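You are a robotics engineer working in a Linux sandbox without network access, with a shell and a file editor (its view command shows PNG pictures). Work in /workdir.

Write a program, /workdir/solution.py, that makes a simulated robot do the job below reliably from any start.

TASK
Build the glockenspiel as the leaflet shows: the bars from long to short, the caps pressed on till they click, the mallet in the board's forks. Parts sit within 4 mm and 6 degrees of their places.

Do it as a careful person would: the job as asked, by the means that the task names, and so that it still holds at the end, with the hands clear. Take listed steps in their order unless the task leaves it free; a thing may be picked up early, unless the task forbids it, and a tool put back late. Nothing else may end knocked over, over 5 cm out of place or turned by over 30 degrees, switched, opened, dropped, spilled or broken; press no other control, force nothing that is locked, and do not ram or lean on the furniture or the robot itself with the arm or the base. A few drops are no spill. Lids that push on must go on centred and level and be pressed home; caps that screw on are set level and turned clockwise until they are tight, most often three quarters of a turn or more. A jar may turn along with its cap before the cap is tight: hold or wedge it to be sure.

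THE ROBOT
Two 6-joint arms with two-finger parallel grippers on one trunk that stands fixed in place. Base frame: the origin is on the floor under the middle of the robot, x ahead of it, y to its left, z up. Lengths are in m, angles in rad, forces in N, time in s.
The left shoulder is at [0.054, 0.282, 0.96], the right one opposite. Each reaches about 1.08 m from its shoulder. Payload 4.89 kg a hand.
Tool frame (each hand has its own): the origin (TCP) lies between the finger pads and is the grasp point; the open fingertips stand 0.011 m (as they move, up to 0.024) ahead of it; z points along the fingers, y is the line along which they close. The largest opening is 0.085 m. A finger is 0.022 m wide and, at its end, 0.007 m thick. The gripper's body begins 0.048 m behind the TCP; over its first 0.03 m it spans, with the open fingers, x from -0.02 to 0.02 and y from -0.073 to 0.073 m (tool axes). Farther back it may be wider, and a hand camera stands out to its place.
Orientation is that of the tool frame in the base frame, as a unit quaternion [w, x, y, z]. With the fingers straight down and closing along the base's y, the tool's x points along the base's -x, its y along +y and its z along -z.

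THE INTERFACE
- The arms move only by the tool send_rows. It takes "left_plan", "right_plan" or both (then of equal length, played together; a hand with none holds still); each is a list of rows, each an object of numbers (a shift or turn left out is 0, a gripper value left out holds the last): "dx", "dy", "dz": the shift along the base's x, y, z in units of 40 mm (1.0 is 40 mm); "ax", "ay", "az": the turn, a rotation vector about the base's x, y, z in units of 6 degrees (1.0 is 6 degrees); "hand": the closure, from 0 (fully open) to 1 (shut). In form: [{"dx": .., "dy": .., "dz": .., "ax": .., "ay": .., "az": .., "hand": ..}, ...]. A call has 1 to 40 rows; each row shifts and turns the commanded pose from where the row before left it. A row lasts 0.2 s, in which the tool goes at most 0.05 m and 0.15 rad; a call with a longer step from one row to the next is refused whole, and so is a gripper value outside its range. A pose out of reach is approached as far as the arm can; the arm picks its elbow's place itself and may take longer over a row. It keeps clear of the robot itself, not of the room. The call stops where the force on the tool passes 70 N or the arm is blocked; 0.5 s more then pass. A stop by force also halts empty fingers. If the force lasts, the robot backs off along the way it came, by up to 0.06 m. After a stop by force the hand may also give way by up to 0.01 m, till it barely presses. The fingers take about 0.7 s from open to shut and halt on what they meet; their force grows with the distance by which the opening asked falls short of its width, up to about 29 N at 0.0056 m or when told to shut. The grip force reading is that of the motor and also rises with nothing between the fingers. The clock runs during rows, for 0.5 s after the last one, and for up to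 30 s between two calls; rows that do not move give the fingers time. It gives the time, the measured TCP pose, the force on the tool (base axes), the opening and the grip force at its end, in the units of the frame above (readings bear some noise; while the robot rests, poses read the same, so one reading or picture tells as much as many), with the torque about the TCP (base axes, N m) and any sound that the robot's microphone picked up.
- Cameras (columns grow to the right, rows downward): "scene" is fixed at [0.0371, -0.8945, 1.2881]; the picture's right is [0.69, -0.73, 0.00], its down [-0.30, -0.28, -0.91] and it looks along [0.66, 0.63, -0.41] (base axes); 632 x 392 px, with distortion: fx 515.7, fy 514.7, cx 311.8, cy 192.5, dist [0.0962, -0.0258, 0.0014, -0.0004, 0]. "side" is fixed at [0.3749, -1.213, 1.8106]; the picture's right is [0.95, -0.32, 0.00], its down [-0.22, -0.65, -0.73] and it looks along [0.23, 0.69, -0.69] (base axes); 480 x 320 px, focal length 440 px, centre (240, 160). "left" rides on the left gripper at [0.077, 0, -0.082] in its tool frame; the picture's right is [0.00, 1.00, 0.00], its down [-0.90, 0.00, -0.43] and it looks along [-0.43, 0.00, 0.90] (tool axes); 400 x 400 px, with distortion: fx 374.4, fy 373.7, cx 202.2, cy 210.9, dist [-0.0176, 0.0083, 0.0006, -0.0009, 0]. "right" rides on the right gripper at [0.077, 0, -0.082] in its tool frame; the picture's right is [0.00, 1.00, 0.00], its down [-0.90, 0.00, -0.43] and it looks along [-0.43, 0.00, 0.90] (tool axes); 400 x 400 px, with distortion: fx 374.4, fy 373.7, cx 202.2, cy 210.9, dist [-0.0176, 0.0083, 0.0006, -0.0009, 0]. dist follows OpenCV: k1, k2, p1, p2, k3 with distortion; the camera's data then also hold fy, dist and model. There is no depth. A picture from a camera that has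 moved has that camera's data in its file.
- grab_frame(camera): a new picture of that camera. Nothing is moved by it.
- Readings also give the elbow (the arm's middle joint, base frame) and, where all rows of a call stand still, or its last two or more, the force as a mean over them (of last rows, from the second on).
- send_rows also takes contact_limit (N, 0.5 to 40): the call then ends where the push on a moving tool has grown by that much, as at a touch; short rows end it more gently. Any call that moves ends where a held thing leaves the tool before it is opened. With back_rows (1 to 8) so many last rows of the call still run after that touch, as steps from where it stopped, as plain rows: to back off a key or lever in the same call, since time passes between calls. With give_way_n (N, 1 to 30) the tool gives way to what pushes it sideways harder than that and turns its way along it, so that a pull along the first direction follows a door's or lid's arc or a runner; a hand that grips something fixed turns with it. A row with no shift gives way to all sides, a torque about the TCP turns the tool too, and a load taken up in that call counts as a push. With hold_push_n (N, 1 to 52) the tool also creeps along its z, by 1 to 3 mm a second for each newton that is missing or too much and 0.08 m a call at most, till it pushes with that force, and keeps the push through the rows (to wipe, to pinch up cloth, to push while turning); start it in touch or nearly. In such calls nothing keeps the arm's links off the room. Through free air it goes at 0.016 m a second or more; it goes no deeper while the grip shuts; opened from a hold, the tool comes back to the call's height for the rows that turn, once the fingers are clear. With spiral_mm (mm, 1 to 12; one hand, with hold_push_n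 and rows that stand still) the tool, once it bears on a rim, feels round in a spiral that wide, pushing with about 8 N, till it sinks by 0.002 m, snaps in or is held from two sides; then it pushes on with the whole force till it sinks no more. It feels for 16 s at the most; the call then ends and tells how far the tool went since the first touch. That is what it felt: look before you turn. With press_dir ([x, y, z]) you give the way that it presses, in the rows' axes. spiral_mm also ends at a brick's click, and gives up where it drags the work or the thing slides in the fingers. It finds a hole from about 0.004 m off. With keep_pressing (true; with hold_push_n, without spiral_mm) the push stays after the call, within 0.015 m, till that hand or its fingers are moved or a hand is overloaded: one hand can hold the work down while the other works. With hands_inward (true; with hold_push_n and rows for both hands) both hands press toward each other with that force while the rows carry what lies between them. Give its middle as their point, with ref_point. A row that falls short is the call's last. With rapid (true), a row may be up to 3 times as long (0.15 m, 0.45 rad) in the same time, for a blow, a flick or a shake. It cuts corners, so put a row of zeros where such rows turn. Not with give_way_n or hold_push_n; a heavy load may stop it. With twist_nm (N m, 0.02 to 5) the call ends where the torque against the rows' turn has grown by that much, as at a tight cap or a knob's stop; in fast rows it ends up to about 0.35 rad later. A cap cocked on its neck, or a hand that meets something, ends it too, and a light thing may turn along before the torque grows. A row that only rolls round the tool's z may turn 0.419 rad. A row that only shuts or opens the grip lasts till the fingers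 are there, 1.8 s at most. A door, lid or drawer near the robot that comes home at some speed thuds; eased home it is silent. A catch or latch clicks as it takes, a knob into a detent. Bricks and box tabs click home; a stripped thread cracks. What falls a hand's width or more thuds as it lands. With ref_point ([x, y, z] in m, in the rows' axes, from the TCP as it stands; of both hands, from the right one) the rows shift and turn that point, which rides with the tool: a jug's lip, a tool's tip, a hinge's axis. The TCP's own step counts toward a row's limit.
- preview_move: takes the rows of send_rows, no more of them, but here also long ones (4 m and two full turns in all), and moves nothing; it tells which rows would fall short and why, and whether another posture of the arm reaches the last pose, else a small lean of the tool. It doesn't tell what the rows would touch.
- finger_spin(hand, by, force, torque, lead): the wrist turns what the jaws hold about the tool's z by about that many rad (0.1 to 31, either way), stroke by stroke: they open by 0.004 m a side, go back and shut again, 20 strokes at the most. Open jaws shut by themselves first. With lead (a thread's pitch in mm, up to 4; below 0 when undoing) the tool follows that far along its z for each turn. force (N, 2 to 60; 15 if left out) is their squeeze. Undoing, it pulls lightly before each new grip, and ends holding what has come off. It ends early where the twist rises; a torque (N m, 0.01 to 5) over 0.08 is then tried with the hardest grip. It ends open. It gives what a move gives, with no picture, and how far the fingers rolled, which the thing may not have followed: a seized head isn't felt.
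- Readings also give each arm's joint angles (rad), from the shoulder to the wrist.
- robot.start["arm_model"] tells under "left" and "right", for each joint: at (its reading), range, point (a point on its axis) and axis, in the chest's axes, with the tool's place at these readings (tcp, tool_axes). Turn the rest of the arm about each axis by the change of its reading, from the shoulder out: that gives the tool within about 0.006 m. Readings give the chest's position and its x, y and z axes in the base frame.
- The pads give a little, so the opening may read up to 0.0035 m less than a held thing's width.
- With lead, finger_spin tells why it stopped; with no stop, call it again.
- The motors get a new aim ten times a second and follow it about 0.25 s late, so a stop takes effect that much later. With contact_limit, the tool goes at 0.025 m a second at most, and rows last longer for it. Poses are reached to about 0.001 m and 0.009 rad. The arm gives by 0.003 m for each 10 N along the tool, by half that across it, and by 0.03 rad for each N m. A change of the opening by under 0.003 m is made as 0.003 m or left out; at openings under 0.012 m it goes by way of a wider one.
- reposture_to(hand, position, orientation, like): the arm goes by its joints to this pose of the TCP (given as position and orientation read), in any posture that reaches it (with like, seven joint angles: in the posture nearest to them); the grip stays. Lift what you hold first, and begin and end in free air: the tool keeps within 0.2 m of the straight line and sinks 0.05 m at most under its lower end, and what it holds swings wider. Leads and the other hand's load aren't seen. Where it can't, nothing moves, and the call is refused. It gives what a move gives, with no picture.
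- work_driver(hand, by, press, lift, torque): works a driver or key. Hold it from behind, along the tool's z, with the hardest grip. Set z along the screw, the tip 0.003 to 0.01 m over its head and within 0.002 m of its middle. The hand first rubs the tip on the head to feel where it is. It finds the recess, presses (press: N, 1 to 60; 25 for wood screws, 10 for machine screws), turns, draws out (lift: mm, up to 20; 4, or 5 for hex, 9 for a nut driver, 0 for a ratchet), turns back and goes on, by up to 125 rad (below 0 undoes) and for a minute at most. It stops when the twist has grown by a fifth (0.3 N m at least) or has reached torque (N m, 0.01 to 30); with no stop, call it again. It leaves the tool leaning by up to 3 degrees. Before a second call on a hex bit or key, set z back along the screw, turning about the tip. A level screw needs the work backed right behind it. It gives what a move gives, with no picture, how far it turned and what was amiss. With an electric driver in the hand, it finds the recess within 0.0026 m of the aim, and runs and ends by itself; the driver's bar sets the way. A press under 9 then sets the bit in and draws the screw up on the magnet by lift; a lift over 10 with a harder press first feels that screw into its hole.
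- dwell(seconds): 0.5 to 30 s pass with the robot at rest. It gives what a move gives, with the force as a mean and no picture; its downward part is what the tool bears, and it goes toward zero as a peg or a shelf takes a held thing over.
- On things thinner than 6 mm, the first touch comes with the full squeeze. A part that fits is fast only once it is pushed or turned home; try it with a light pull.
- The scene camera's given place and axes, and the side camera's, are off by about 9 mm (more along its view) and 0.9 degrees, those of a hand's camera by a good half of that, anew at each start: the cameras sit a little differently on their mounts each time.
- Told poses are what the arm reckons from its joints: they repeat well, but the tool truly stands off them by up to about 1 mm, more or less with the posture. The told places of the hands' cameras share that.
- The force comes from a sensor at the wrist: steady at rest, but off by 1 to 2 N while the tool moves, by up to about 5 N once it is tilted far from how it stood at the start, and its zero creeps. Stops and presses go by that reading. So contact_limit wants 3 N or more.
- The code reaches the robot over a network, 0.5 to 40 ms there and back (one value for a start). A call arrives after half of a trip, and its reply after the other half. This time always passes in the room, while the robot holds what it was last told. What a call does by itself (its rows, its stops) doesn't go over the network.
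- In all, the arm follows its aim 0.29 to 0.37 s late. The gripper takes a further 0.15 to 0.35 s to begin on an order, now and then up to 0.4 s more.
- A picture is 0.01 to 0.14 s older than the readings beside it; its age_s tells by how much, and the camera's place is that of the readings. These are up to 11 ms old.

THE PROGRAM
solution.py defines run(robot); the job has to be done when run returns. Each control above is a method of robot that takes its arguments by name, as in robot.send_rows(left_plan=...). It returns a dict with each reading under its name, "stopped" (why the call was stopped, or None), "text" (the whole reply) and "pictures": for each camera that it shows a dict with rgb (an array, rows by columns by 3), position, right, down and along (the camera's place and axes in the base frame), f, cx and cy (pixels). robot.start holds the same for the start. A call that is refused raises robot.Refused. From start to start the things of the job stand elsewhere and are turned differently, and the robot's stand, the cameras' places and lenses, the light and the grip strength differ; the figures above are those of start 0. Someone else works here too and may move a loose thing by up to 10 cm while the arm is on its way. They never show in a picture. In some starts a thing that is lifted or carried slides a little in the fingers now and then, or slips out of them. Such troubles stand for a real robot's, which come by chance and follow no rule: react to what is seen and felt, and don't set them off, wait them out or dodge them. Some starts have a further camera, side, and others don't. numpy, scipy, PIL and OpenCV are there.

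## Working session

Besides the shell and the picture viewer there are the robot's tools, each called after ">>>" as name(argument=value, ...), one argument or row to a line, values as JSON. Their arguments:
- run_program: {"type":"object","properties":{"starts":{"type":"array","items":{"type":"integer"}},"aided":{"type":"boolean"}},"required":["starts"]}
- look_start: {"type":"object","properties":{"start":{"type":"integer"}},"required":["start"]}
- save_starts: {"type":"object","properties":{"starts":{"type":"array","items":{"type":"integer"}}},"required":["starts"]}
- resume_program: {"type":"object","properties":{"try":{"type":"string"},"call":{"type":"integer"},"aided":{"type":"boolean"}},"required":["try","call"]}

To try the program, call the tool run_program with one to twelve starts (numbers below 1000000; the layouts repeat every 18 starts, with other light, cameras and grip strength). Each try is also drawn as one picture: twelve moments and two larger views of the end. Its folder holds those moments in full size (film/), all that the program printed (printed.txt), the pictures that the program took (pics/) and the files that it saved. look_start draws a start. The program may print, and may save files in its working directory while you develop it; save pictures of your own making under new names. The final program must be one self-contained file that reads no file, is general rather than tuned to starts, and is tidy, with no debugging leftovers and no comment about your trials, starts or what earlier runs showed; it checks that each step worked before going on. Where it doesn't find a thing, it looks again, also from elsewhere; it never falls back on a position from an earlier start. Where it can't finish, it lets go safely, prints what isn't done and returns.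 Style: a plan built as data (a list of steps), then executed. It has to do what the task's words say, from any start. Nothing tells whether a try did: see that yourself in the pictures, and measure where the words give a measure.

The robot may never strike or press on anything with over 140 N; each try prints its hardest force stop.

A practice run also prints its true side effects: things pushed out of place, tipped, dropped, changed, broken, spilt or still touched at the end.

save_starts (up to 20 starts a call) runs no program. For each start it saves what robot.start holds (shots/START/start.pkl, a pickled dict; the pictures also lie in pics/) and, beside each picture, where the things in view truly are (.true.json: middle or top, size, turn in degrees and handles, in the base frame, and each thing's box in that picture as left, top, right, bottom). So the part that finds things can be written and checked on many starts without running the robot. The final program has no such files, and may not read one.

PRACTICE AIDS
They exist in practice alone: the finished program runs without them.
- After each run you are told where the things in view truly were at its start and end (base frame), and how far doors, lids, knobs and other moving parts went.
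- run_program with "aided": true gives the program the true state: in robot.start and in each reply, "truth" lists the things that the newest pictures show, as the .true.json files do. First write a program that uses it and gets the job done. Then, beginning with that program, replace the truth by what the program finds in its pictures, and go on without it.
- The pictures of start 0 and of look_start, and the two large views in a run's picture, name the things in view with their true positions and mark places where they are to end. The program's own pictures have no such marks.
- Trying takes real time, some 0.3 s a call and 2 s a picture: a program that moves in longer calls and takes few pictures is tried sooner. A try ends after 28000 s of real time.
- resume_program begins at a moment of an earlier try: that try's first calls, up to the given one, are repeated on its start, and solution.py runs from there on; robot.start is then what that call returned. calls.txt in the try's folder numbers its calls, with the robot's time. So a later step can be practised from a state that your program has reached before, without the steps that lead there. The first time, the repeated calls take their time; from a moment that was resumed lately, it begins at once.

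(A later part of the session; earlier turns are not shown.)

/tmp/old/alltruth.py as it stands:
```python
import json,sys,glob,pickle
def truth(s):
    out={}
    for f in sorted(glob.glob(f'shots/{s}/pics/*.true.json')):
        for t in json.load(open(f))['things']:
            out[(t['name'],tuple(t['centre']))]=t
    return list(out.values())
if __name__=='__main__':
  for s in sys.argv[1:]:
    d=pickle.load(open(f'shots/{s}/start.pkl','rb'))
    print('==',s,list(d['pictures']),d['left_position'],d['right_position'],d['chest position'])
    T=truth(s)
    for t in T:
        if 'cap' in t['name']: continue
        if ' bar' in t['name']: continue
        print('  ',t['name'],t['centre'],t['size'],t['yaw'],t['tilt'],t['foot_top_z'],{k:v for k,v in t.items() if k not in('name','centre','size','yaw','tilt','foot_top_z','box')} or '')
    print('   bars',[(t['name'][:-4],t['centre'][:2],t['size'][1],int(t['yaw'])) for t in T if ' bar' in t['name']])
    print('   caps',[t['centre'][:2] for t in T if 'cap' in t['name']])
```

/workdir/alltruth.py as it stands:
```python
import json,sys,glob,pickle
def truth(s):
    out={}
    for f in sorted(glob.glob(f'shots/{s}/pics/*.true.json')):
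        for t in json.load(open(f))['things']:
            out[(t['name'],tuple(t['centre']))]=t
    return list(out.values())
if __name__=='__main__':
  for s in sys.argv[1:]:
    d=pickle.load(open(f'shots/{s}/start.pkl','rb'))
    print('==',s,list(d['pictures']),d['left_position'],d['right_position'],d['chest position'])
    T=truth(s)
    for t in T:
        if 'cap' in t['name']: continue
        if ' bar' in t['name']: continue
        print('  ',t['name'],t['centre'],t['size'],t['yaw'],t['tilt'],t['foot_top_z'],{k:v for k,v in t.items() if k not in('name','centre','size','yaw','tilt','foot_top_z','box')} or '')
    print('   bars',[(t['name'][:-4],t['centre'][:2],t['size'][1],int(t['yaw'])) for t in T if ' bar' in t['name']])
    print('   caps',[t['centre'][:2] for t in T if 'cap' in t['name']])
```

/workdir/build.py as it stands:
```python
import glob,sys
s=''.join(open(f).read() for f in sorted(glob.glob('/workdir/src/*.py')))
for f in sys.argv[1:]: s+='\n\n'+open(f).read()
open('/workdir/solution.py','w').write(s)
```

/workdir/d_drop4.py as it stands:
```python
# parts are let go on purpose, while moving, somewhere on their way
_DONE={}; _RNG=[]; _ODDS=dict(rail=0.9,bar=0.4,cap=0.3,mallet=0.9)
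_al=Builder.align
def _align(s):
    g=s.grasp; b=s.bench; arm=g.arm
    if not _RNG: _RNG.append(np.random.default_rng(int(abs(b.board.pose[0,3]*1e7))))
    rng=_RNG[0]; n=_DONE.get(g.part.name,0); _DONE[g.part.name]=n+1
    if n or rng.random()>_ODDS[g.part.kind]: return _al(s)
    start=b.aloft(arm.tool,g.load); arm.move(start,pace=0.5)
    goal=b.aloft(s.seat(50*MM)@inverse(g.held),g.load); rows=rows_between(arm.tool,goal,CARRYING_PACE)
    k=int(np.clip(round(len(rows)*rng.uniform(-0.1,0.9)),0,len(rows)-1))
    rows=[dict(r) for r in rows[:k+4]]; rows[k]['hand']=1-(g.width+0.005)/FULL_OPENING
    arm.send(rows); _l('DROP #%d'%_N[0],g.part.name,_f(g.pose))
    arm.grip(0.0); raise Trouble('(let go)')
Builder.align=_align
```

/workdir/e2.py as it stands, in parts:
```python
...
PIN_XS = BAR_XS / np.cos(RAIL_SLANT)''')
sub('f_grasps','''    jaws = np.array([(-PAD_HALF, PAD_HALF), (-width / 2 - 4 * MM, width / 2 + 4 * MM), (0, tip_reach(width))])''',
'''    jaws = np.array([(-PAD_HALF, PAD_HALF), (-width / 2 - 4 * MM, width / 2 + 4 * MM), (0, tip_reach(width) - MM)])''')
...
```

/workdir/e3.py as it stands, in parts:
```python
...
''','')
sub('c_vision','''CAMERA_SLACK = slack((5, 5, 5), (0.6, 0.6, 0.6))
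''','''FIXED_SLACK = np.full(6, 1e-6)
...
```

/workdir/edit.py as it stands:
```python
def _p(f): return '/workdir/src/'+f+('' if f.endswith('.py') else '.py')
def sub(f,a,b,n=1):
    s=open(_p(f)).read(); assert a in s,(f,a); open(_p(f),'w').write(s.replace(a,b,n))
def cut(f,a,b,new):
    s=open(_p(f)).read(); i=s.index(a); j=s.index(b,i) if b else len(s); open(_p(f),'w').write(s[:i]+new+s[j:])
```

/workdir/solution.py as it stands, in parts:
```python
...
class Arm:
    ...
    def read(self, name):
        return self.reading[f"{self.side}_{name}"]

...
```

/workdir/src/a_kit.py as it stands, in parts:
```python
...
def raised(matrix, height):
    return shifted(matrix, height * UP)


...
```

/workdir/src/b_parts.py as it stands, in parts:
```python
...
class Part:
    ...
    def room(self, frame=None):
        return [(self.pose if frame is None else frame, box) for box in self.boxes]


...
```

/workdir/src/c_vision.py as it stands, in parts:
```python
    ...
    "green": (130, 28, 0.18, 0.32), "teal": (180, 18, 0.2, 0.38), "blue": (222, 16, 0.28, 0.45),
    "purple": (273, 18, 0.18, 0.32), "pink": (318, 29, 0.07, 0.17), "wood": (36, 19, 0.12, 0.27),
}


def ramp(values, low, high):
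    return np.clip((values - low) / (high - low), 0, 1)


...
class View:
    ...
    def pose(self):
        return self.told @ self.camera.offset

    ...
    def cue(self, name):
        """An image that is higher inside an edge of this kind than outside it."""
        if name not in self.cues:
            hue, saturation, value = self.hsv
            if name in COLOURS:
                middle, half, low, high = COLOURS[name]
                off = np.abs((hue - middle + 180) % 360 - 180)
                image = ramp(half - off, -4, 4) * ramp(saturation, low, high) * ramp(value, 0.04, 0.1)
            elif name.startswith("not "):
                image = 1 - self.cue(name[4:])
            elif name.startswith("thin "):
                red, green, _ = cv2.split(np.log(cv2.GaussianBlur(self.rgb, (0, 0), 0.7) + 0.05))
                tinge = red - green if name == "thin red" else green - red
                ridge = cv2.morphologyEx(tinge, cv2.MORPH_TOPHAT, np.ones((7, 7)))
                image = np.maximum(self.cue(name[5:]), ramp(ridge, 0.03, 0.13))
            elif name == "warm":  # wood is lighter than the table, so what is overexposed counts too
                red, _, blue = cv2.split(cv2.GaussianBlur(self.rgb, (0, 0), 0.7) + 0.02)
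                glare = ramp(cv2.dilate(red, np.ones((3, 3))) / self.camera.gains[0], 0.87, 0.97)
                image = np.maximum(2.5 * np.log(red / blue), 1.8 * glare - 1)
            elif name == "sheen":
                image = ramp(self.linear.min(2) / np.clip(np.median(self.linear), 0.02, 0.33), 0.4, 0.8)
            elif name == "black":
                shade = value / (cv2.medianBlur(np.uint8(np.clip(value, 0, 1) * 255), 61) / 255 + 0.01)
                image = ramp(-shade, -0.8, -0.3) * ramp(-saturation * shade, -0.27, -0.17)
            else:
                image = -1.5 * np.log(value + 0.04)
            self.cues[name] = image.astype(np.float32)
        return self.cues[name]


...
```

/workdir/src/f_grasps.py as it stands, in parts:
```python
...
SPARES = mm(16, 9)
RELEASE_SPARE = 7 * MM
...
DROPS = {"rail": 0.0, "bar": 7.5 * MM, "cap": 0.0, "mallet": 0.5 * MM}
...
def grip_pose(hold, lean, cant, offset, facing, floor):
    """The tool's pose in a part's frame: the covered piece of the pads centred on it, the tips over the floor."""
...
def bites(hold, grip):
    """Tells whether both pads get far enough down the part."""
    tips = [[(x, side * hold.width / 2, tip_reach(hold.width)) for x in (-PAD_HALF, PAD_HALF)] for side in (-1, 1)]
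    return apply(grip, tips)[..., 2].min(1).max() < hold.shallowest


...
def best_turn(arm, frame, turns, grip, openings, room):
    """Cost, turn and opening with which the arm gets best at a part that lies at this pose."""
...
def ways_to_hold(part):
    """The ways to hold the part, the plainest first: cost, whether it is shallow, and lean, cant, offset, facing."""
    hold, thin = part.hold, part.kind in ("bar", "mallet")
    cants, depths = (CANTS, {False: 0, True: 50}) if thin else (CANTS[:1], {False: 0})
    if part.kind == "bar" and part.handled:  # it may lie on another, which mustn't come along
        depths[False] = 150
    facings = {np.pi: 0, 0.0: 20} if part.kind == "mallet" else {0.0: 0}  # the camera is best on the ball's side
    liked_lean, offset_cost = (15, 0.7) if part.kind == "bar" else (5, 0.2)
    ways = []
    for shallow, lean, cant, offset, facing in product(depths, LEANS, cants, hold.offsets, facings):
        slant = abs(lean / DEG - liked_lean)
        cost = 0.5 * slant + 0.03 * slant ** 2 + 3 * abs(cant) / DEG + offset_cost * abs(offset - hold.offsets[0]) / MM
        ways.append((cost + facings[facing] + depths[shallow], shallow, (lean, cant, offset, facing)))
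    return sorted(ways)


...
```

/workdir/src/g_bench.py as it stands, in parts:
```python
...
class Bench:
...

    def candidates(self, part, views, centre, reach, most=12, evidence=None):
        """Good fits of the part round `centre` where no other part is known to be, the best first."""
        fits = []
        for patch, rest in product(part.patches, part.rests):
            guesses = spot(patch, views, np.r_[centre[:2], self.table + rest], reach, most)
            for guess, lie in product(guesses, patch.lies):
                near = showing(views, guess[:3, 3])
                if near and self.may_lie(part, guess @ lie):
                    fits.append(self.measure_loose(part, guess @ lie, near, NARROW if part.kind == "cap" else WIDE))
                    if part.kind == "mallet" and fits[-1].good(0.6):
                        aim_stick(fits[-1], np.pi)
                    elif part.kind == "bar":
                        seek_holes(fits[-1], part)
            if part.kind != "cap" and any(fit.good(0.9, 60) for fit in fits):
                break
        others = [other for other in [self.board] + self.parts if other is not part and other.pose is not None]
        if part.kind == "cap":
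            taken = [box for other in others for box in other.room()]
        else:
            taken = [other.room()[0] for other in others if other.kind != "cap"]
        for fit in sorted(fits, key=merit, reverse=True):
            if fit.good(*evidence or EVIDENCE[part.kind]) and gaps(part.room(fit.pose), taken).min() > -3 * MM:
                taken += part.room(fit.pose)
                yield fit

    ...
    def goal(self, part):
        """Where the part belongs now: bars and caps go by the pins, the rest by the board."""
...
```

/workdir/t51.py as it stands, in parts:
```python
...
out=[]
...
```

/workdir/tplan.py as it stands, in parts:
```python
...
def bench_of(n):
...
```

```bash
cd /workdir && cat > e4.py <<'E'
from edit import *
sub('c_vision','''                off = np.abs((hue''','''                if name in PALE_COLOURS:
                    saturation = saturation * (1 + 1.5 * ramp(value / self.camera.gains.min(), 0.97, 1))
                off = np.abs((hue''')
sub('c_vision','''"wood": (36, 19, 0.12, 0.27),
}
''','''"wood": (36, 19, 0.12, 0.27),
}
PALE_COLOURS = ("yellow", "pink")  # overexposure washes these out
''')
sub('g_bench','centre, reach, most=12, evidence=None','centre, reach, most=20, evidence=None')
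E
python3 e4.py; cat > t87.py <<'E'
from tplan import *
for n in (4,14):
    b=bench_of(n)
    for p in b.parts[:-1]: p.pose,p.fitted=b.goal(p),True
    p=b.mallet; goal=b.goal(p); room=b.room(without=p); hold=p.hold; out=[]
    for (cost,shallow,way),arm in product(ways_to_hold(p),b.arms[1:]):
        if cost>130: break
        grip=grip_pose(hold,*way,floor=p.boxes[0][2,0] if shallow else arm.table-p.pose[2,3])
        sc,_,_=best_turn(arm,raised(goal,DROPS[p.kind]),hold.turns,grip,[hold.width+RELEASE_SPARE],room)
        if sc==np.inf: continue
        pc,_,o=best_turn(arm,p.pose,hold.turns,grip,hold.width+SPARES,room)
        out.append((round(cost+sc+pc,1),round(cost),round(sc),round(pc),shallow,np.round(np.degrees(way)[[0,1,3]]),way[2],bites(hold,grip),o))
    for o in sorted(out,key=lambda o:o[0])[:6]: print(n,o)
E
python3 t87.py; grep -h "plan mallet" runs/03[5-9]*/log.txt runs/04*/log.txt | grep -v "cant -\?0 " | cut -c1-130
```

```text
4 (np.float64(99.0), 53, 31, 15, False, array([-10.,  12., 180.]), np.float64(0.02), np.True_, np.float64(0.023))
4 (np.float64(99.2), 60, 24, 15, False, array([-15.,  12., 180.]), np.float64(0.02), np.True_, np.float64(0.023))
4 (np.float64(99.7), 61, 21, 17, False, array([ -5.,  17., 180.]), np.float64(0.02), np.True_, np.float64(0.023))
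4 (np.float64(101.4), 57, 28, 17, False, array([  0.,  17., 180.]), np.float64(0.02), np.True_, np.float64(0.023))
4 (np.float64(102.8), 59, 24, 20, False, array([ -5.,  17., 180.]), np.float64(0.032), np.True_, np.float64(0.023))
4 (np.float64(104.5), 68, 20, 17, False, array([-10.,  17., 180.]), np.float64(0.02), np.True_, np.float64(0.023))
14 (np.float64(150.0), 95, 30, 24, False, array([ 25., -17.,   0.]), np.float64(0.02), np.True_, np.float64(0.023))
14 (np.float64(150.1), 88, 39, 24, False, array([ 20., -17.,   0.]), np.float64(0.02), np.True_, np.float64(0.023))
14 (np.float64(150.8), 83, 50, 18, False, array([-10.,  22., 180.]), np.float64(0.02), np.True_, np.float64(0.023))
14 (np.float64(151.1), 90, 43, 18, False, array([-15.,  22., 180.]), np.float64(0.02), np.True_, np.float64(0.023))
14 (np.float64(151.8), 75, 62, 15, False, array([-15.,  17., 180.]), np.float64(0.02), np.True_, np.float64(0.023))
14 (np.float64(157.9), 96, 35, 26, False, array([ 15., -22.,   0.]), np.float64(0.02), np.True_, np.float64(0.023))
plan mallet (586.8 3.8 740.3|y-90.0 t0.0) left lean 15 cant 6 x 36 open 23 turns 0 0 1.2s
plan mallet (704.8 -38.4 742.3|y-88.3 t0.0) right lean -14 cant 22 x 16 open 23 turns 0 0 3.0s
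plan mallet (703.6 -39.2 737.8|y-88.3 t0.0) right lean -14 cant 22 x 16 open 23 turns 0 0 3.1s
plan mallet (701.0 -39.3 737.7|y-86.5 t0.0) right lean -14 cant 22 x 16 open 23 turns 0 0 3.1s
plan mallet (705.3 -38.5 740.5|y-88.6 t0.0) right lean -14 cant 22 x 16 open 23 turns 0 0 3.0s
plan mallet (704.8 -38.8 740.5|y-88.2 t0.0) right lean -14 cant 22 x 16 open 23 turns 0 0 2.9s
plan mallet (705.0 -39.0 740.5|y-88.4 t0.0) right lean -14 cant 22 x 16 open 23 turns 0 0 3.1s
plan mallet (783.0 -108.3 741.0|y-105.6 t0.0) right lean -15 cant 12 x 30 open 23 turns 0 0 4.0s
plan mallet (677.1 -18.8 740.9|y-73.4 t0.0) right lean -5 cant 17 x 19 open 23 turns 0 0 1.8s
plan mallet (676.1 -20.3 740.9|y-72.9 t0.0) right lean -5 cant 17 x 19 open 23 turns 0 0 1.7s
plan mallet (675.0 -21.2 740.9|y-72.4 t0.0) right lean -5 cant 17 x 19 open 23 turns 0 0 1.7s
plan mallet (678.3 -18.2 740.9|y-73.7 t0.0) right lean -10 cant 12 x 17 open 23 turns 0 0 1.9s
plan mallet (587.1 4.1 739.7|y-90.5 t0.0) left lean 15 cant 6 x 36 open 23 turns 0 0 1.2s
plan mallet (704.5 -37.8 740.7|y-88.3 t0.0) right lean -14 cant 22 x 16 open 23 turns 0 0 2.4s
plan mallet (588.4 5.2 741.2|y-90.5 t0.0) left lean 15 cant 6 x 36 open 23 turns 0 0 0.9s
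plan mallet (676.8 -18.8 741.0|y-73.1 t0.0) right lean -5 cant 17 x 19 open 23 turns 0 0 2.0s
plan mallet (705.2 -10.8 732.8|y-81.8 t0.0) right lean -15 cant 12 x 16 open 23 turns 0 0 2.1s
plan mallet (874.8 -122.2 766.5|y-165.8 t0.0) right lean -9 cant 22 x 22 open 23 turns 0 0 3.1s
plan mallet (704.3 -38.1 740.8|y-88.6 t0.0) right lean -14 cant 22 x 16 open 23 turns 0 0 2.7s
plan mallet (678.9 -19.5 739.9|y-73.5 t0.0) right lean -5 cant 17 x 19 open 23 turns 0 0 1.9s
plan mallet (679.2 -20.9 740.9|y-73.5 t0.0) right lean -5 cant 17 x 19 open 23 turns 0 0 1.9s
plan mallet (705.8 -49.2 764.9|y-25.4 t0.0) right lean 15 cant -12 x 16 open 23 turns 0 0 1.8s
plan mallet (705.9 -48.8 764.9|y-25.6 t0.0) right lean 15 cant -12 x 16 open 23 turns 0 0 1.9s
plan mallet (705.8 -48.7 764.9|y-25.6 t0.0) right lean 15 cant -12 x 16 open 23 turns 0 0 1.9s
plan mallet (705.8 -48.7 764.9|y-25.9 t0.0) right lean 15 cant -12 x 16 open 23 turns 0 0 1.9s
plan mallet (705.8 -48.9 764.9|y-25.6 t0.0) right lean 15 cant -12 x 16 open 23 turns 0 0 1.6s
plan mallet (706.2 -47.9 764.9|y-26.1 t0.0) right lean 15 cant -12 x 16 open 23 turns 0 0 1.8s
```

```bash
cd /workdir && python3 - <<'E'
from edit import *
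sub('f_grasps','{np.pi: 0, 0.0: 20}','{np.pi: 0, 0.0: 40}')
E
python3 tplan.py mallet 4 14; (python3 tstock.py 042_start158 042_start148 039_start153 039_start146 038_start131 038_start139 042_start161 042_start162 2>&1 | grep -v "^\[" | cut -c1-150 > /tmp/a.txt &  python3 tstock.py 042_start159 042_start160 042_start163 042_start164 042_start165 042_start166 042_start167 042_start168 2>&1 | grep -v "^\[" | cut -c1-150 > /tmp/b.txt; wait); cat /tmp/a.txt /tmp/b.txt
```

```text
4 mallet r L-10 C12 x17 s692/786 r-82/101
14 mallet r L-9 C22 x18 s750/793 r-73/108
042_start158 12 57 12 21.9s missing [] 747,-464 766,-355 724,-314 901,-380 1007,-446 858,-403 701,-387 1089,-394
042_start148 12 57 12 21.7s missing [] 667,-333 693,-186 831,-426 737,-520 946,-333 957,-506 1040,-445 788,-382
039_start153 6 57 12 20.2s missing [] 739,-478 772,-454 628,-217 801,-493 720,-394 910,-494 651,-435 945,-416
039_start146 6 57 12 22.6s missing [] 704,-285 725,-471 1042,-88 954,-270 819,-270 766,-456 888,-482 None
038_start131 6 57 12 23.0s missing [] 566,-324 593,-454 781,-544 948,-210 680,-350 778,-483 920,-479 939,-300
038_start139 12 58 12 21.9s missing [] 954,-36 675,-337 881,-262 841,-377 652,-388 749,-388 810,-269 1020,-274
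042_start161 6 58 12 21.7s missing [] 911,104 943,164 675,216 689,154 717,178 829,16 1043,365 1076,322
042_start162 12 57 12 23.0s missing [] 643,-457 638,-265 997,-411 677,-385 878,-366 722,-386 758,-420 813,-366
042_start159 6 57 12 29.7s missing [] 652,-374 695,-416 856,-460 765,-499 982,-313 813,-480 632,-317 729,-469
042_start160 24 57 12 31.6s missing [] 632,-205 984,-325 953,-86 802,-426 973,-470 786,-354 689,-394 732,-432
042_start163 6 58 12 22.7s missing [] 617,-326 659,-310 641,-134 960,-369 821,-364 776,-341 1046,-276 789,-182
042_start164 6 57 12 22.2s missing [] 706,-286 1043,-88 768,-457 726,-472 821,-271 890,-482 956,-271 784,-571
042_start165 6 58 12 23.0s missing [] 632,-231 679,-343 826,-364 717,-360 1002,-241 933,-395 806,-446 818,-323
042_start166 12 57 12 29.1s missing [] 668,-334 695,-187 739,-521 948,-333 833,-427 790,-383 960,-507 1042,-446
042_start167 12 57 12 22.6s missing [] 949,-212 595,-456 783,-546 682,-351 941,-301 779,-484 568,-325 921,-481
042_start168 6 58 12 22.3s missing [] 772,-287 848,-252 698,-326 895,-126 640,-58 935,-177 645,-237 1002,-291
```

```bash
cd /workdir && cp -r src src_bak_ctx8a && python3 build.py d_log.py d_drop4.py && python3 -c "import ast;ast.parse(open('solution.py').read())" && awk 'length>120' src/*.py
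```

```text
(no output)
```

>>> run_program(
  starts=[202,203,207,208,209,225,212,214],
  aided=true,
)

```text
start 202: the program ran to its end; ended at 2827 s after 1324 calls; force stops 0; side effects: none; picture: runs/044_start202/film.png
truly, at the start (base frame, m): glockenspiel board middle [0.856, -0.088, 0.735], turned 90.0 degrees; red felted rail middle [0.821, -0.284, 0.739], turned 2.0 degrees; green felted rail middle [0.965, -0.393, 0.736], turned -1.0 degrees; red bar middle [0.732, 0.267, 0.734], turned -90.0 degrees; orange bar middle [0.924, 0.18, 0.734], turned -109.0 degrees; yellow bar middle [0.731, 0.157, 0.734], turned -90.0 degrees; green bar middle [0.96, 0.284, 0.734], turned -109.0 degrees; teal bar middle [0.906, 0.128, 0.734], turned -109.0 degrees; blue bar middle [0.732, 0.322, 0.734], turned -90.0 degrees; purple bar middle [0.942, 0.232, 0.734], turned -109.0 degrees; pink bar middle [0.731, 0.212, 0.734], turned -90.0 degrees; mallet middle [0.679, -0.019, 0.741], turned -74.0 degrees; pin cap middle [0.668, -0.334, 0.726], turned -75.0 degrees; pin cap middle [0.789, -0.383, 0.726], turned -106.0 degrees; pin cap middle [0.832, -0.428, 0.726], turned 32.0 degrees; pin cap middle [0.694, -0.187, 0.726], turned -60.0 degrees
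truly, at the end (base frame, m): glockenspiel board middle [0.856, -0.088, 0.735], turned 90.0 degrees; red felted rail middle [0.801, -0.089, 0.748], turned 87.0 degrees; green felted rail middle [0.876, -0.089, 0.745], turned 94.0 degrees; red bar middle [0.839, -0.201, 0.753], turned -90.0 degrees; orange bar middle [0.839, -0.168, 0.753], turned -89.0 degrees; yellow bar middle [0.645, -0.485, 0.732], turned 55.0 degrees; green bar middle [0.96, 0.284, 0.734], turned -109.0 degrees; teal bar middle [0.906, 0.128, 0.734], turned -109.0 degrees; blue bar middle [0.732, 0.322, 0.734], turned -90.0 degrees; purple bar middle [0.942, 0.232, 0.734], turned -109.0 degrees; pink bar middle [0.731, 0.212, 0.734], turned -90.0 degrees; mallet middle [0.679, -0.019, 0.741], turned -74.0 degrees; pin cap middle [0.668, -0.334, 0.726], turned -75.0 degrees; pin cap middle [0.789, -0.383, 0.726], turned -106.0 degrees; pin cap middle [0.832, -0.428, 0.726], turned 32.0 degrees; pin cap middle [0.694, -0.187, 0.726], turned -60.0 degrees
Trying to fit the green rail: (let go).
Trying to fit the yellow bar: (let go).
Trying to fit the yellow bar: the yellow bar is nowhere to be seen.
Trying to fit the yellow bar: the yellow bar is nowhere to be seen.
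Trying to fit the yellow bar: the yellow bar is nowhere to be seen.
Trying to fit the yellow bar: the yellow bar is nowhere to be seen.
Trying to fit the yellow bar: the yellow bar is nowhere to be seen.
Trying to fit the yellow bar: the yellow bar is nowhere to be seen.
Not done: fit the yellow bar; fit the green bar; fit the teal bar; fit the blue bar; fit the purple bar; fit the pink bar; fit the red bar's cap; press the red bar's cap home; fit the orange bar's cap; press the orange bar's cap home; fit the yellow bar's cap; press the yellow bar's cap home; fit the green bar's cap; press the green bar's cap home; fit the teal bar's cap; press the teal bar's cap home; fit the blue bar's cap; press the blue bar's cap home; fit the purple bar's cap; press the purple bar's cap home; fit the pink bar's cap; press the pink bar's cap home; fit the mallet; check the instrument

start 203: the program ran to its end; ended at 1385 s after 838 calls; force stops 0; side effects: none; picture: runs/044_start203/film.png
truly, at the start (base frame, m): glockenspiel board middle [0.79, -0.095, 0.735], turned -96.0 degrees; red felted rail middle [0.743, -0.314, 0.739], turned 0.0 degrees; green felted rail middle [0.728, -0.385, 0.736], turned 0.0 degrees; red bar middle [0.66, 0.23, 0.734], turned -88.0 degrees; orange bar middle [0.91, 0.205, 0.734], turned -123.0 degrees; yellow bar middle [0.664, 0.121, 0.734], turned -88.0 degrees; green bar middle [0.969, 0.297, 0.734], turned -123.0 degrees; teal bar middle [0.88, 0.159, 0.734], turned -123.0 degrees; blue bar middle [0.658, 0.285, 0.734], turned -88.0 degrees; purple bar middle [0.939, 0.251, 0.734], turned -123.0 degrees; pink bar middle [0.662, 0.175, 0.734], turned -88.0 degrees; mallet middle [0.608, -0.099, 0.741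], turned -99.0 degrees; pin cap middle [0.567, -0.325, 0.726], turned -17.0 degrees; pin cap middle [0.92, -0.48, 0.726], turned 178.0 degrees; pin cap middle [0.94, -0.301, 0.726], turned 146.0 degrees; pin cap middle [0.779, -0.484, 0.726], turned 89.0 degrees
truly, at the end (base frame, m): glockenspiel board middle [0.792, -0.095, 0.735], turned -96.0 degrees; red felted rail middle [0.848, -0.1, 0.748], turned 81.0 degrees; green felted rail middle [0.773, -0.093, 0.745], turned 87.0 degrees; red bar middle [0.823, 0.015, 0.753], turned -96.0 degrees; orange bar middle [0.819, -0.017, 0.753], turned -96.0 degrees; yellow bar middle [0.816, -0.048, 0.753], turned -96.0 degrees; green bar middle [0.813, -0.08, 0.753], turned -96.0 degrees; teal bar middle [0.809, -0.112, 0.753], turned -95.0 degrees; blue bar middle [0.806, -0.144, 0.753], turned -96.0 degrees; purple bar middle [0.802, -0.176, 0.753], turned -96.0 degrees; pink bar middle [0.799, -0.208, 0.753], turned -96.0 degrees; mallet middle [0.697, -0.085, 0.746], turned -95.0 degrees; pin cap middle [0.85, -0.084, 0.763], turned 22.0 degrees; pin cap middle [0.845, -0.116, 0.763], turned -128.0 degrees; pin cap middle [0.861, -0.021, 0.763], turned -145.0 degrees; pin cap middle [0.84, -0.148, 0.763], turned 147.0 degrees
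Trying to fit the green rail: (let go).
Trying to fit the red bar: it slipped out of the fingers.
Trying to fit the purple bar: (let go).
Trying to fit the purple bar: the purple bar isn't in the hand.
Trying to fit the purple bar: it slipped out of the fingers.
Trying to fit the purple bar's cap: (let go).
Trying to fit the purple bar's cap: it slipped out of the fingers.
Trying to fit the purple bar's cap: it slipped out of the fingers.
Trying to fit the mallet: (let go).

start 207: the program ran to its end; ended at 1758 s after 853 calls; force stops 0; side effects: gl mallet on the floor; picture: runs/044_start207/film.png
truly, at the start (base frame, m): glockenspiel board middle [0.877, -0.016, 0.735], turned -175.0 degrees; red felted rail middle [0.861, -0.215, 0.739], turned -8.0 degrees; green felted rail middle [0.773, -0.334, 0.736], turned 172.0 degrees; red bar middle [0.716, 0.308, 0.734], turned -101.0 degrees; orange bar middle [0.948, 0.232, 0.734], turned -110.0 degrees; yellow bar middle [0.695, 0.2, 0.734], turned -101.0 degrees; green bar middle [0.985, 0.336, 0.734], turned -110.0 degrees; teal bar middle [0.929, 0.181, 0.734], turned -110.0 degrees; blue bar middle [0.727, 0.362, 0.734], turned -101.0 degrees; purple bar middle [0.966, 0.284, 0.734], turned -110.0 degrees; pink bar middle [0.705, 0.254, 0.734], turned -101.0 degrees; mallet middle [0.656, -0.082, 0.741], turned -79.0 degrees; pin cap middle [0.773, -0.453, 0.726], turned -102.0 degrees; pin cap middle [0.802, -0.492, 0.726], turned 155.0 degrees; pin cap middle [0.74, -0.477, 0.726], turned -15.0 degrees; pin cap middle [0.946, -0.416, 0.726], turned 98.0 degrees
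truly, at the end (base frame, m): glockenspiel board middle [0.877, -0.016, 0.735], turned -175.0 degrees; red felted rail middle [0.882, -0.071, 0.748], turned 2.0 degrees; green felted rail middle [0.876, 0.003, 0.745], turned -172.0 degrees; red bar middle [0.991, -0.024, 0.753], turned 4.0 degrees; orange bar middle [0.962, 0.023, 0.758], turned -176.0 degrees; yellow bar middle [0.688, 0.195, 0.734], turned -101.0 degrees; green bar middle [0.985, 0.336, 0.734], turned -110.0 degrees; teal bar middle [0.929, 0.182, 0.734], turned -112.0 degrees; blue bar middle [0.727, 0.362, 0.734], turned -101.0 degrees; purple bar middle [0.966, 0.284, 0.734], turned -110.0 degrees; pink bar middle [0.705, 0.254, 0.734], turned -101.0 degrees; mallet middle [0.549, -0.195, 0.013], turned 134.0 degrees; pin cap middle [0.773, -0.453, 0.726], turned -102.0 degrees; pin cap middle [0.802, -0.492, 0.726], turned 155.0 degrees; pin cap middle [0.74, -0.477, 0.726], turned -15.0 degrees; pin cap middle [0.946, -0.416, 0.726], turned 98.0 degrees
Trying to fit the red rail: (let go).
Trying to fit the green rail: (let go).
Trying to fit the red bar: (let go).
Trying to fit the orange bar: (let go).
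Trying to fit the orange bar: the orange bar is nowhere to be seen.
Trying to fit the orange bar: the orange bar is nowhere to be seen.
Trying to fit the yellow bar: the board isn't where it was.
Trying to fit the yellow bar: the board isn't where it was.
Trying to fit the yellow bar: the board isn't where it was.
Trying to fit the yellow bar: the board isn't where it was.
Trying to fit the yellow bar: the board isn't where it was.
Trying to fit the yellow bar: the board isn't where it was.
Trying to fit the yellow bar: the board isn't where it was.
Not done: fit the yellow bar; fit the green bar; fit the teal bar; fit the blue bar; fit the purple bar; fit the pink bar; fit the red bar's cap; press the red bar's cap home; fit the orange bar's cap; press the orange bar's cap home; fit the yellow bar's cap; press the yellow bar's cap home; fit the green bar's cap; press the green bar's cap home; fit the teal bar's cap; press the teal bar's cap home; fit the blue bar's cap; press the blue bar's cap home; fit the purple bar's cap; press the purple bar's cap home; fit the pink bar's cap; press the pink bar's cap home; fit the mallet; check the instrument

start 208: the program ran to its end; ended at 1222 s after 738 calls; force stops 0; side effects: none; picture: runs/044_start208/film.png
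truly, at the start (base frame, m): glockenspiel board middle [0.803, -0.112, 0.735], turned -92.0 degrees; red felted rail middle [0.78, -0.318, 0.739], turned 2.0 degrees; green felted rail middle [0.715, -0.392, 0.736], turned 3.0 degrees; red bar middle [0.668, 0.207, 0.734], turned -88.0 degrees; orange bar middle [0.879, 0.198, 0.734], turned -111.0 degrees; yellow bar middle [0.671, 0.097, 0.734], turned -88.0 degrees; green bar middle [0.919, 0.3, 0.734], turned -111.0 degrees; teal bar middle [0.859, 0.147, 0.734], turned -111.0 degrees; blue bar middle [0.666, 0.262, 0.734], turned -88.0 degrees; purple bar middle [0.899, 0.249, 0.734], turned -111.0 degrees; pink bar middle [0.669, 0.152, 0.734], turned -88.0 degrees; mallet middle [0.61, -0.083, 0.741], turned -91.0 degrees; pin cap middle [0.651, -0.23, 0.726], turned 166.0 degrees; pin cap middle [0.604, -0.236, 0.726], turned 96.0 degrees; pin cap middle [0.905, -0.389, 0.726], turned 164.0 degrees; pin cap middle [0.595, -0.299, 0.726], turned 177.0 degrees
truly, at the end (base frame, m): glockenspiel board middle [0.805, -0.112, 0.735], turned -92.0 degrees; red felted rail middle [0.861, -0.113, 0.748], turned 85.0 degrees; green felted rail middle [0.785, -0.111, 0.745], turned -88.0 degrees; red bar middle [0.827, 0.001, 0.753], turned -92.0 degrees; orange bar middle [0.826, -0.031, 0.753], turned -92.0 degrees; yellow bar middle [0.825, -0.064, 0.753], turned -92.0 degrees; green bar middle [0.824, -0.096, 0.753], turned -92.0 degrees; teal bar middle [0.823, -0.127, 0.753], turned -91.0 degrees; blue bar middle [0.822, -0.16, 0.753], turned -92.0 degrees; purple bar middle [0.821, -0.192, 0.753], turned -92.0 degrees; pink bar middle [0.819, -0.224, 0.753], turned -91.0 degrees; mallet middle [0.71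, -0.109, 0.746], turned -91.0 degrees; pin cap middle [0.87, -0.001, 0.763], turned 149.0 degrees; pin cap middle [0.868, -0.033, 0.763], turned 140.0 degrees; pin cap middle [0.865, -0.065, 0.763], turned -152.0 degrees; pin cap middle [0.859, -0.129, 0.763], turned -140.0 degrees
Trying to fit the red rail: (let go).
Trying to fit the green rail: (let go).
Trying to fit the green rail: it slipped out of the fingers.
Trying to fit the yellow bar: (let go).
Trying to fit the yellow bar: it slipped out of the fingers.
Trying to fit the pink bar's cap: (let go).

start 209: the program ran to its end; ended at 572 s after 268 calls; force stops 0; side effects: none; picture: runs/044_start209/film.png
truly, at the start (base frame, m): glockenspiel board middle [0.813, 0.015, 0.735], turned -86.0 degrees; red felted rail middle [0.84, -0.196, 0.739], turned 175.0 degrees; green felted rail middle [0.764, -0.283, 0.736], turned 176.0 degrees; red bar middle [0.674, 0.335, 0.734], turned -91.0 degrees; orange bar middle [0.879, 0.273, 0.734], turned -91.0 degrees; yellow bar middle [0.671, 0.225, 0.734], turned -91.0 degrees; green bar middle [0.881, 0.383, 0.734], turned -91.0 degrees; teal bar middle [0.878, 0.218, 0.734], turned -91.0 degrees; blue bar middle [0.675, 0.39, 0.734], turned -91.0 degrees; purple bar middle [0.88, 0.328, 0.734], turned -91.0 degrees; pink bar middle [0.672, 0.28, 0.734], turned -91.0 degrees; mallet middle [0.623, 0.078, 0.741], turned -94.0 degrees; pin cap middle [0.697, -0.412, 0.726], turned -131.0 degrees; pin cap middle [0.626, -0.155, 0.726], turned 69.0 degrees; pin cap middle [0.877, -0.385, 0.726], turned -3.0 degrees; pin cap middle [0.633, -0.102, 0.726], turned 26.0 degrees
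truly, at the end (base frame, m): glockenspiel board middle [0.813, 0.015, 0.735], turned -86.0 degrees; red felted rail middle [0.892, -0.049, 0.737], turned -117.0 degrees; green felted rail middle [0.764, -0.283, 0.736], turned 176.0 degrees; red bar middle [0.674, 0.335, 0.734], turned -91.0 degrees; orange bar middle [0.879, 0.273, 0.734], turned -91.0 degrees; yellow bar middle [0.671, 0.225, 0.734], turned -91.0 degrees; green bar middle [0.881, 0.383, 0.734], turned -91.0 degrees; teal bar middle [0.878, 0.218, 0.734], turned -91.0 degrees; blue bar middle [0.675, 0.39, 0.734], turned -91.0 degrees; purple bar middle [0.88, 0.328, 0.734], turned -91.0 degrees; pink bar middle [0.672, 0.28, 0.734], turned -91.0 degrees; mallet middle [0.623, 0.078, 0.741], turned -94.0 degrees; pin cap middle [0.697, -0.412, 0.726], turned -131.0 degrees; pin cap middle [0.626, -0.155, 0.726], turned 69.0 degrees; pin cap middle [0.877, -0.385, 0.726], turned -3.0 degrees; pin cap middle [0.633, -0.102, 0.726], turned 26.0 degrees
Trying to fit the red rail: (let go).
Trying to fit the red rail: no hand gets at the red rail.
Trying to fit the red rail: no hand gets at the red rail.
Trying to fit the red rail: no hand gets at the red rail.
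Trying to fit the red rail: no hand gets at the red rail.
Trying to fit the red rail: no hand gets at the red rail.
Trying to fit the red rail: no hand gets at the red rail.
Not done: fit the red rail; fit the green rail; fit the red bar; fit the orange bar; fit the yellow bar; fit the green bar; fit the teal bar; fit the blue bar; fit the purple bar; fit the pink bar; fit the red bar's cap; press the red bar's cap home; fit the orange bar's cap; press the orange bar's cap home; fit the yellow bar's cap; press the yellow bar's cap home; fit the green bar's cap; press the green bar's cap home; fit the teal bar's cap; press the teal bar's cap home; fit the blue bar's cap; press the blue bar's cap home; fit the purple bar's cap; press the purple bar's cap home; fit the pink bar's cap; press the pink bar's cap home; fit the mallet; check the instrument

start 225: the program ran to its end; ended at 922 s after 513 calls; force stops 0; side effects: none; picture: runs/044_start225/film.png
truly, at the start (base frame, m): glockenspiel board middle [0.877, -0.016, 0.735], turned -175.0 degrees; red felted rail middle [0.861, -0.215, 0.739], turned -8.0 degrees; green felted rail middle [0.773, -0.334, 0.736], turned 172.0 degrees; red bar middle [0.716, 0.308, 0.734], turned -101.0 degrees; orange bar middle [0.948, 0.232, 0.734], turned -110.0 degrees; yellow bar middle [0.695, 0.2, 0.734], turned -101.0 degrees; green bar middle [0.985, 0.336, 0.734], turned -110.0 degrees; teal bar middle [0.929, 0.181, 0.734], turned -110.0 degrees; blue bar middle [0.727, 0.362, 0.734], turned -101.0 degrees; purple bar middle [0.966, 0.284, 0.734], turned -110.0 degrees; pink bar middle [0.705, 0.254, 0.734], turned -101.0 degrees; mallet middle [0.656, -0.082, 0.741], turned -79.0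 degrees; pin cap middle [0.773, -0.453, 0.726], turned -102.0 degrees; pin cap middle [0.802, -0.492, 0.726], turned 155.0 degrees; pin cap middle [0.74, -0.477, 0.726], turned -15.0 degrees; pin cap middle [0.946, -0.416, 0.726], turned 98.0 degrees
truly, at the end (base frame, m): glockenspiel board middle [0.877, -0.016, 0.735], turned -175.0 degrees; red felted rail middle [0.882, -0.071, 0.748], turned 2.0 degrees; green felted rail middle [0.875, 0.003, 0.745], turned -172.0 degrees; red bar middle [0.99, -0.023, 0.753], turned -175.0 degrees; orange bar middle [0.958, -0.028, 0.753], turned -175.0 degrees; yellow bar middle [0.927, -0.029, 0.753], turned -175.0 degrees; green bar middle [0.924, 0.117, 0.73], turned -138.0 degrees; teal bar middle [0.929, 0.181, 0.734], turned -110.0 degrees; blue bar middle [0.727, 0.362, 0.734], turned -101.0 degrees; purple bar middle [0.966, 0.284, 0.734], turned -110.0 degrees; pink bar middle [0.708, 0.251, 0.734], turned -110.0 degrees; mallet middle [0.656, -0.082, 0.741], turned -79.0 degrees; pin cap middle [0.773, -0.453, 0.726], turned -102.0 degrees; pin cap middle [0.802, -0.492, 0.726], turned 155.0 degrees; pin cap middle [0.74, -0.477, 0.726], turned -15.0 degrees; pin cap middle [0.946, -0.416, 0.726], turned 98.0 degrees
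Trying to fit the red rail: (let go).
Trying to fit the green rail: (let go).
Trying to fit the red bar: (let go).
Trying to fit the red bar: it slipped out of the fingers.
Trying to fit the green bar: (let go).
Trying to fit the green bar: no hand gets at the green bar.
Trying to fit the green bar: no hand gets at the green bar.
Trying to fit the green bar: no hand gets at the green bar.
Trying to fit the green bar: no hand gets at the green bar.
Trying to fit the green bar: no hand gets at the green bar.
Trying to fit the green bar: no hand gets at the green bar.
Not done: fit the green bar; fit the teal bar; fit the blue bar; fit the purple bar; fit the pink bar; fit the red bar's cap; press the red bar's cap home; fit the orange bar's cap; press the orange bar's cap home; fit the yellow bar's cap; press the yellow bar's cap home; fit the green bar's cap; press the green bar's cap home; fit the teal bar's cap; press the teal bar's cap home; fit the blue bar's cap; press the blue bar's cap home; fit the purple bar's cap; press the purple bar's cap home; fit the pink bar's cap; press the pink bar's cap home; fit the mallet; check the instrument

start 212: the program ran to its end; ended at 1545 s after 932 calls; force stops 0; side effects: none; picture: runs/044_start212/film.png
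truly, at the start (base frame, m): glockenspiel board middle [0.886, -0.045, 0.735], turned 85.0 degrees; red felted rail middle [0.843, -0.247, 0.739], turned 0.0 degrees; green felted rail middle [0.904, -0.294, 0.736], turned 3.0 degrees; red bar middle [0.765, 0.275, 0.734], turned -96.0 degrees; orange bar middle [0.971, 0.27, 0.734], turned -76.0 degrees; yellow bar middle [0.754, 0.165, 0.734], turned -96.0 degrees; green bar middle [0.945, 0.377, 0.734], turned -76.0 degrees; teal bar middle [0.983, 0.217, 0.734], turned -76.0 degrees; blue bar middle [0.771, 0.33, 0.734], turned -96.0 degrees; purple bar middle [0.958, 0.324, 0.734], turned -76.0 degrees; pink bar middle [0.76, 0.22, 0.734], turned -96.0 degrees; mallet middle [0.706, -0.037, 0.741], turned -89.0 degrees; pin cap middle [0.749, -0.463, 0.726], turned -164.0 degrees; pin cap middle [0.703, -0.387, 0.726], turned 53.0 degrees; pin cap middle [1.091, -0.394, 0.726], turned 91.0 degrees; pin cap middle [1.009, -0.446, 0.726], turned 72.0 degrees
truly, at the end (base frame, m): glockenspiel board middle [0.888, -0.044, 0.735], turned 85.0 degrees; red felted rail middle [0.833, -0.04, 0.748], turned 82.0 degrees; green felted rail middle [0.908, -0.045, 0.745], turned 88.0 degrees; red bar middle [0.86, -0.154, 0.753], turned -95.0 degrees; orange bar middle [0.863, -0.123, 0.753], turned -95.0 degrees; yellow bar middle [0.865, -0.09, 0.753], turned -95.0 degrees; green bar middle [0.868, -0.058, 0.753], turned -95.0 degrees; teal bar middle [0.871, -0.027, 0.753], turned -95.0 degrees; blue bar middle [0.873, 0.004, 0.753], turned -95.0 degrees; purple bar middle [0.876, 0.037, 0.753], turned -95.0 degrees; pink bar middle [0.879, 0.069, 0.753], turned -95.0 degrees; mallet middle [0.982, -0.052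, 0.746], turned 85.0 degrees; pin cap middle [0.844, 0.04, 0.763], turned 40.0 degrees; pin cap middle [0.835, -0.024, 0.763], turned 44.0 degrees; pin cap middle [0.84, 0.008, 0.763], turned 132.0 degrees; pin cap middle [0.849, 0.072, 0.763], turned 128.0 degrees
Trying to fit the red rail: (let go).
Trying to fit the green rail: (let go).
Trying to fit the green bar: (let go).
Trying to fit the pink bar: (let go).
Trying to fit the green bar's cap: (let go).
Trying to fit the teal bar's cap: (let go).
Trying to fit the purple bar's cap: (let go).
Trying to fit the mallet: (let go).

start 214: the program ran to its end; ended at 1897 s after 1159 calls; force stops 0; side effects: none; picture: runs/044_start214/film.png
truly, at the start (base frame, m): glockenspiel board middle [0.777, -0.079, 0.735], turned -91.0 degrees; red felted rail middle [0.766, -0.26, 0.739], turned 0.0 degrees; green felted rail middle [0.777, -0.297, 0.736], turned 0.0 degrees; red bar middle [0.666, 0.275, 0.734], turned -90.0 degrees; orange bar middle [0.869, 0.257, 0.734], turned -117.0 degrees; yellow bar middle [0.665, 0.165, 0.734], turned -90.0 degrees; green bar middle [0.918, 0.355, 0.734], turned -117.0 degrees; teal bar middle [0.844, 0.207, 0.734], turned -117.0 degrees; blue bar middle [0.667, 0.33, 0.734], turned -90.0 degrees; purple bar middle [0.893, 0.306, 0.734], turned -117.0 degrees; pink bar middle [0.666, 0.22, 0.734], turned -90.0 degrees; mallet middle [0.609, -0.029, 0.741], turned -84.0 degrees; pin cap middle [0.786, -0.355, 0.726], turned -26.0 degrees; pin cap middle [0.983, -0.326, 0.726], turned -72.0 degrees; pin cap middle [0.953, -0.086, 0.726], turned 126.0 degrees; pin cap middle [0.731, -0.433, 0.726], turned 84.0 degrees
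truly, at the end (base frame, m): glockenspiel board middle [0.774, -0.08, 0.735], turned -92.0 degrees; red felted rail middle [0.83, -0.081, 0.748], turned 85.0 degrees; green felted rail middle [0.754, -0.079, 0.745], turned 91.0 degrees; red bar middle [0.797, 0.032, 0.753], turned -92.0 degrees; orange bar middle [0.795, 0.0, 0.753], turned -92.0 degrees; yellow bar middle [0.794, -0.032, 0.753], turned -92.0 degrees; green bar middle [0.793, -0.064, 0.753], turned -92.0 degrees; teal bar middle [0.792, -0.095, 0.753], turned -92.0 degrees; blue bar middle [0.791, -0.127, 0.753], turned -92.0 degrees; purple bar middle [0.79, -0.16, 0.753], turned -91.0 degrees; pink bar middle [0.788, -0.191, 0.753], turned -92.0 degrees; mallet middle [0.633, -0.054, 0.729], turned -104.0 degrees; pin cap middle [0.835, -0.033, 0.763], turned 17.0 degrees; pin cap middle [0.832, -0.065, 0.763], turned -29.0 degrees; pin cap middle [0.841, 0.031, 0.763], turned 93.0 degrees; pin cap middle [0.82, -0.193, 0.763], turned -31.0 degrees
Trying to fit the red rail: (let go).
Trying to fit the green rail: (let go).
Trying to fit the green bar: (let go).
Trying to fit the teal bar's cap: (let go).
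Trying to fit the purple bar's cap: (let go).
Leaving a cap for later: the fingers met something on their way to the pink bar's cap.
Trying to fit the pink bar's cap: the fingers didn't shut on the pink bar's cap.
Leaving a cap for later: the fingers didn't shut on the pink bar's cap.
Trying to fit the pink bar's cap: the fingers didn't shut on the pink bar's cap.
Trying to fit the pink bar's cap: (let go).
Trying to fit the mallet: (let go).
Trying to fit the mallet: no hand gets at the mallet.
Trying to fit the mallet: no hand gets at the mallet.
Trying to fit the mallet: no hand gets at the mallet.
Trying to fit the mallet: no hand gets at the mallet.
Trying to fit the mallet: no hand gets at the mallet.
Trying to fit the mallet: no hand gets at the mallet.
Not done: fit the mallet; check the instrument
```

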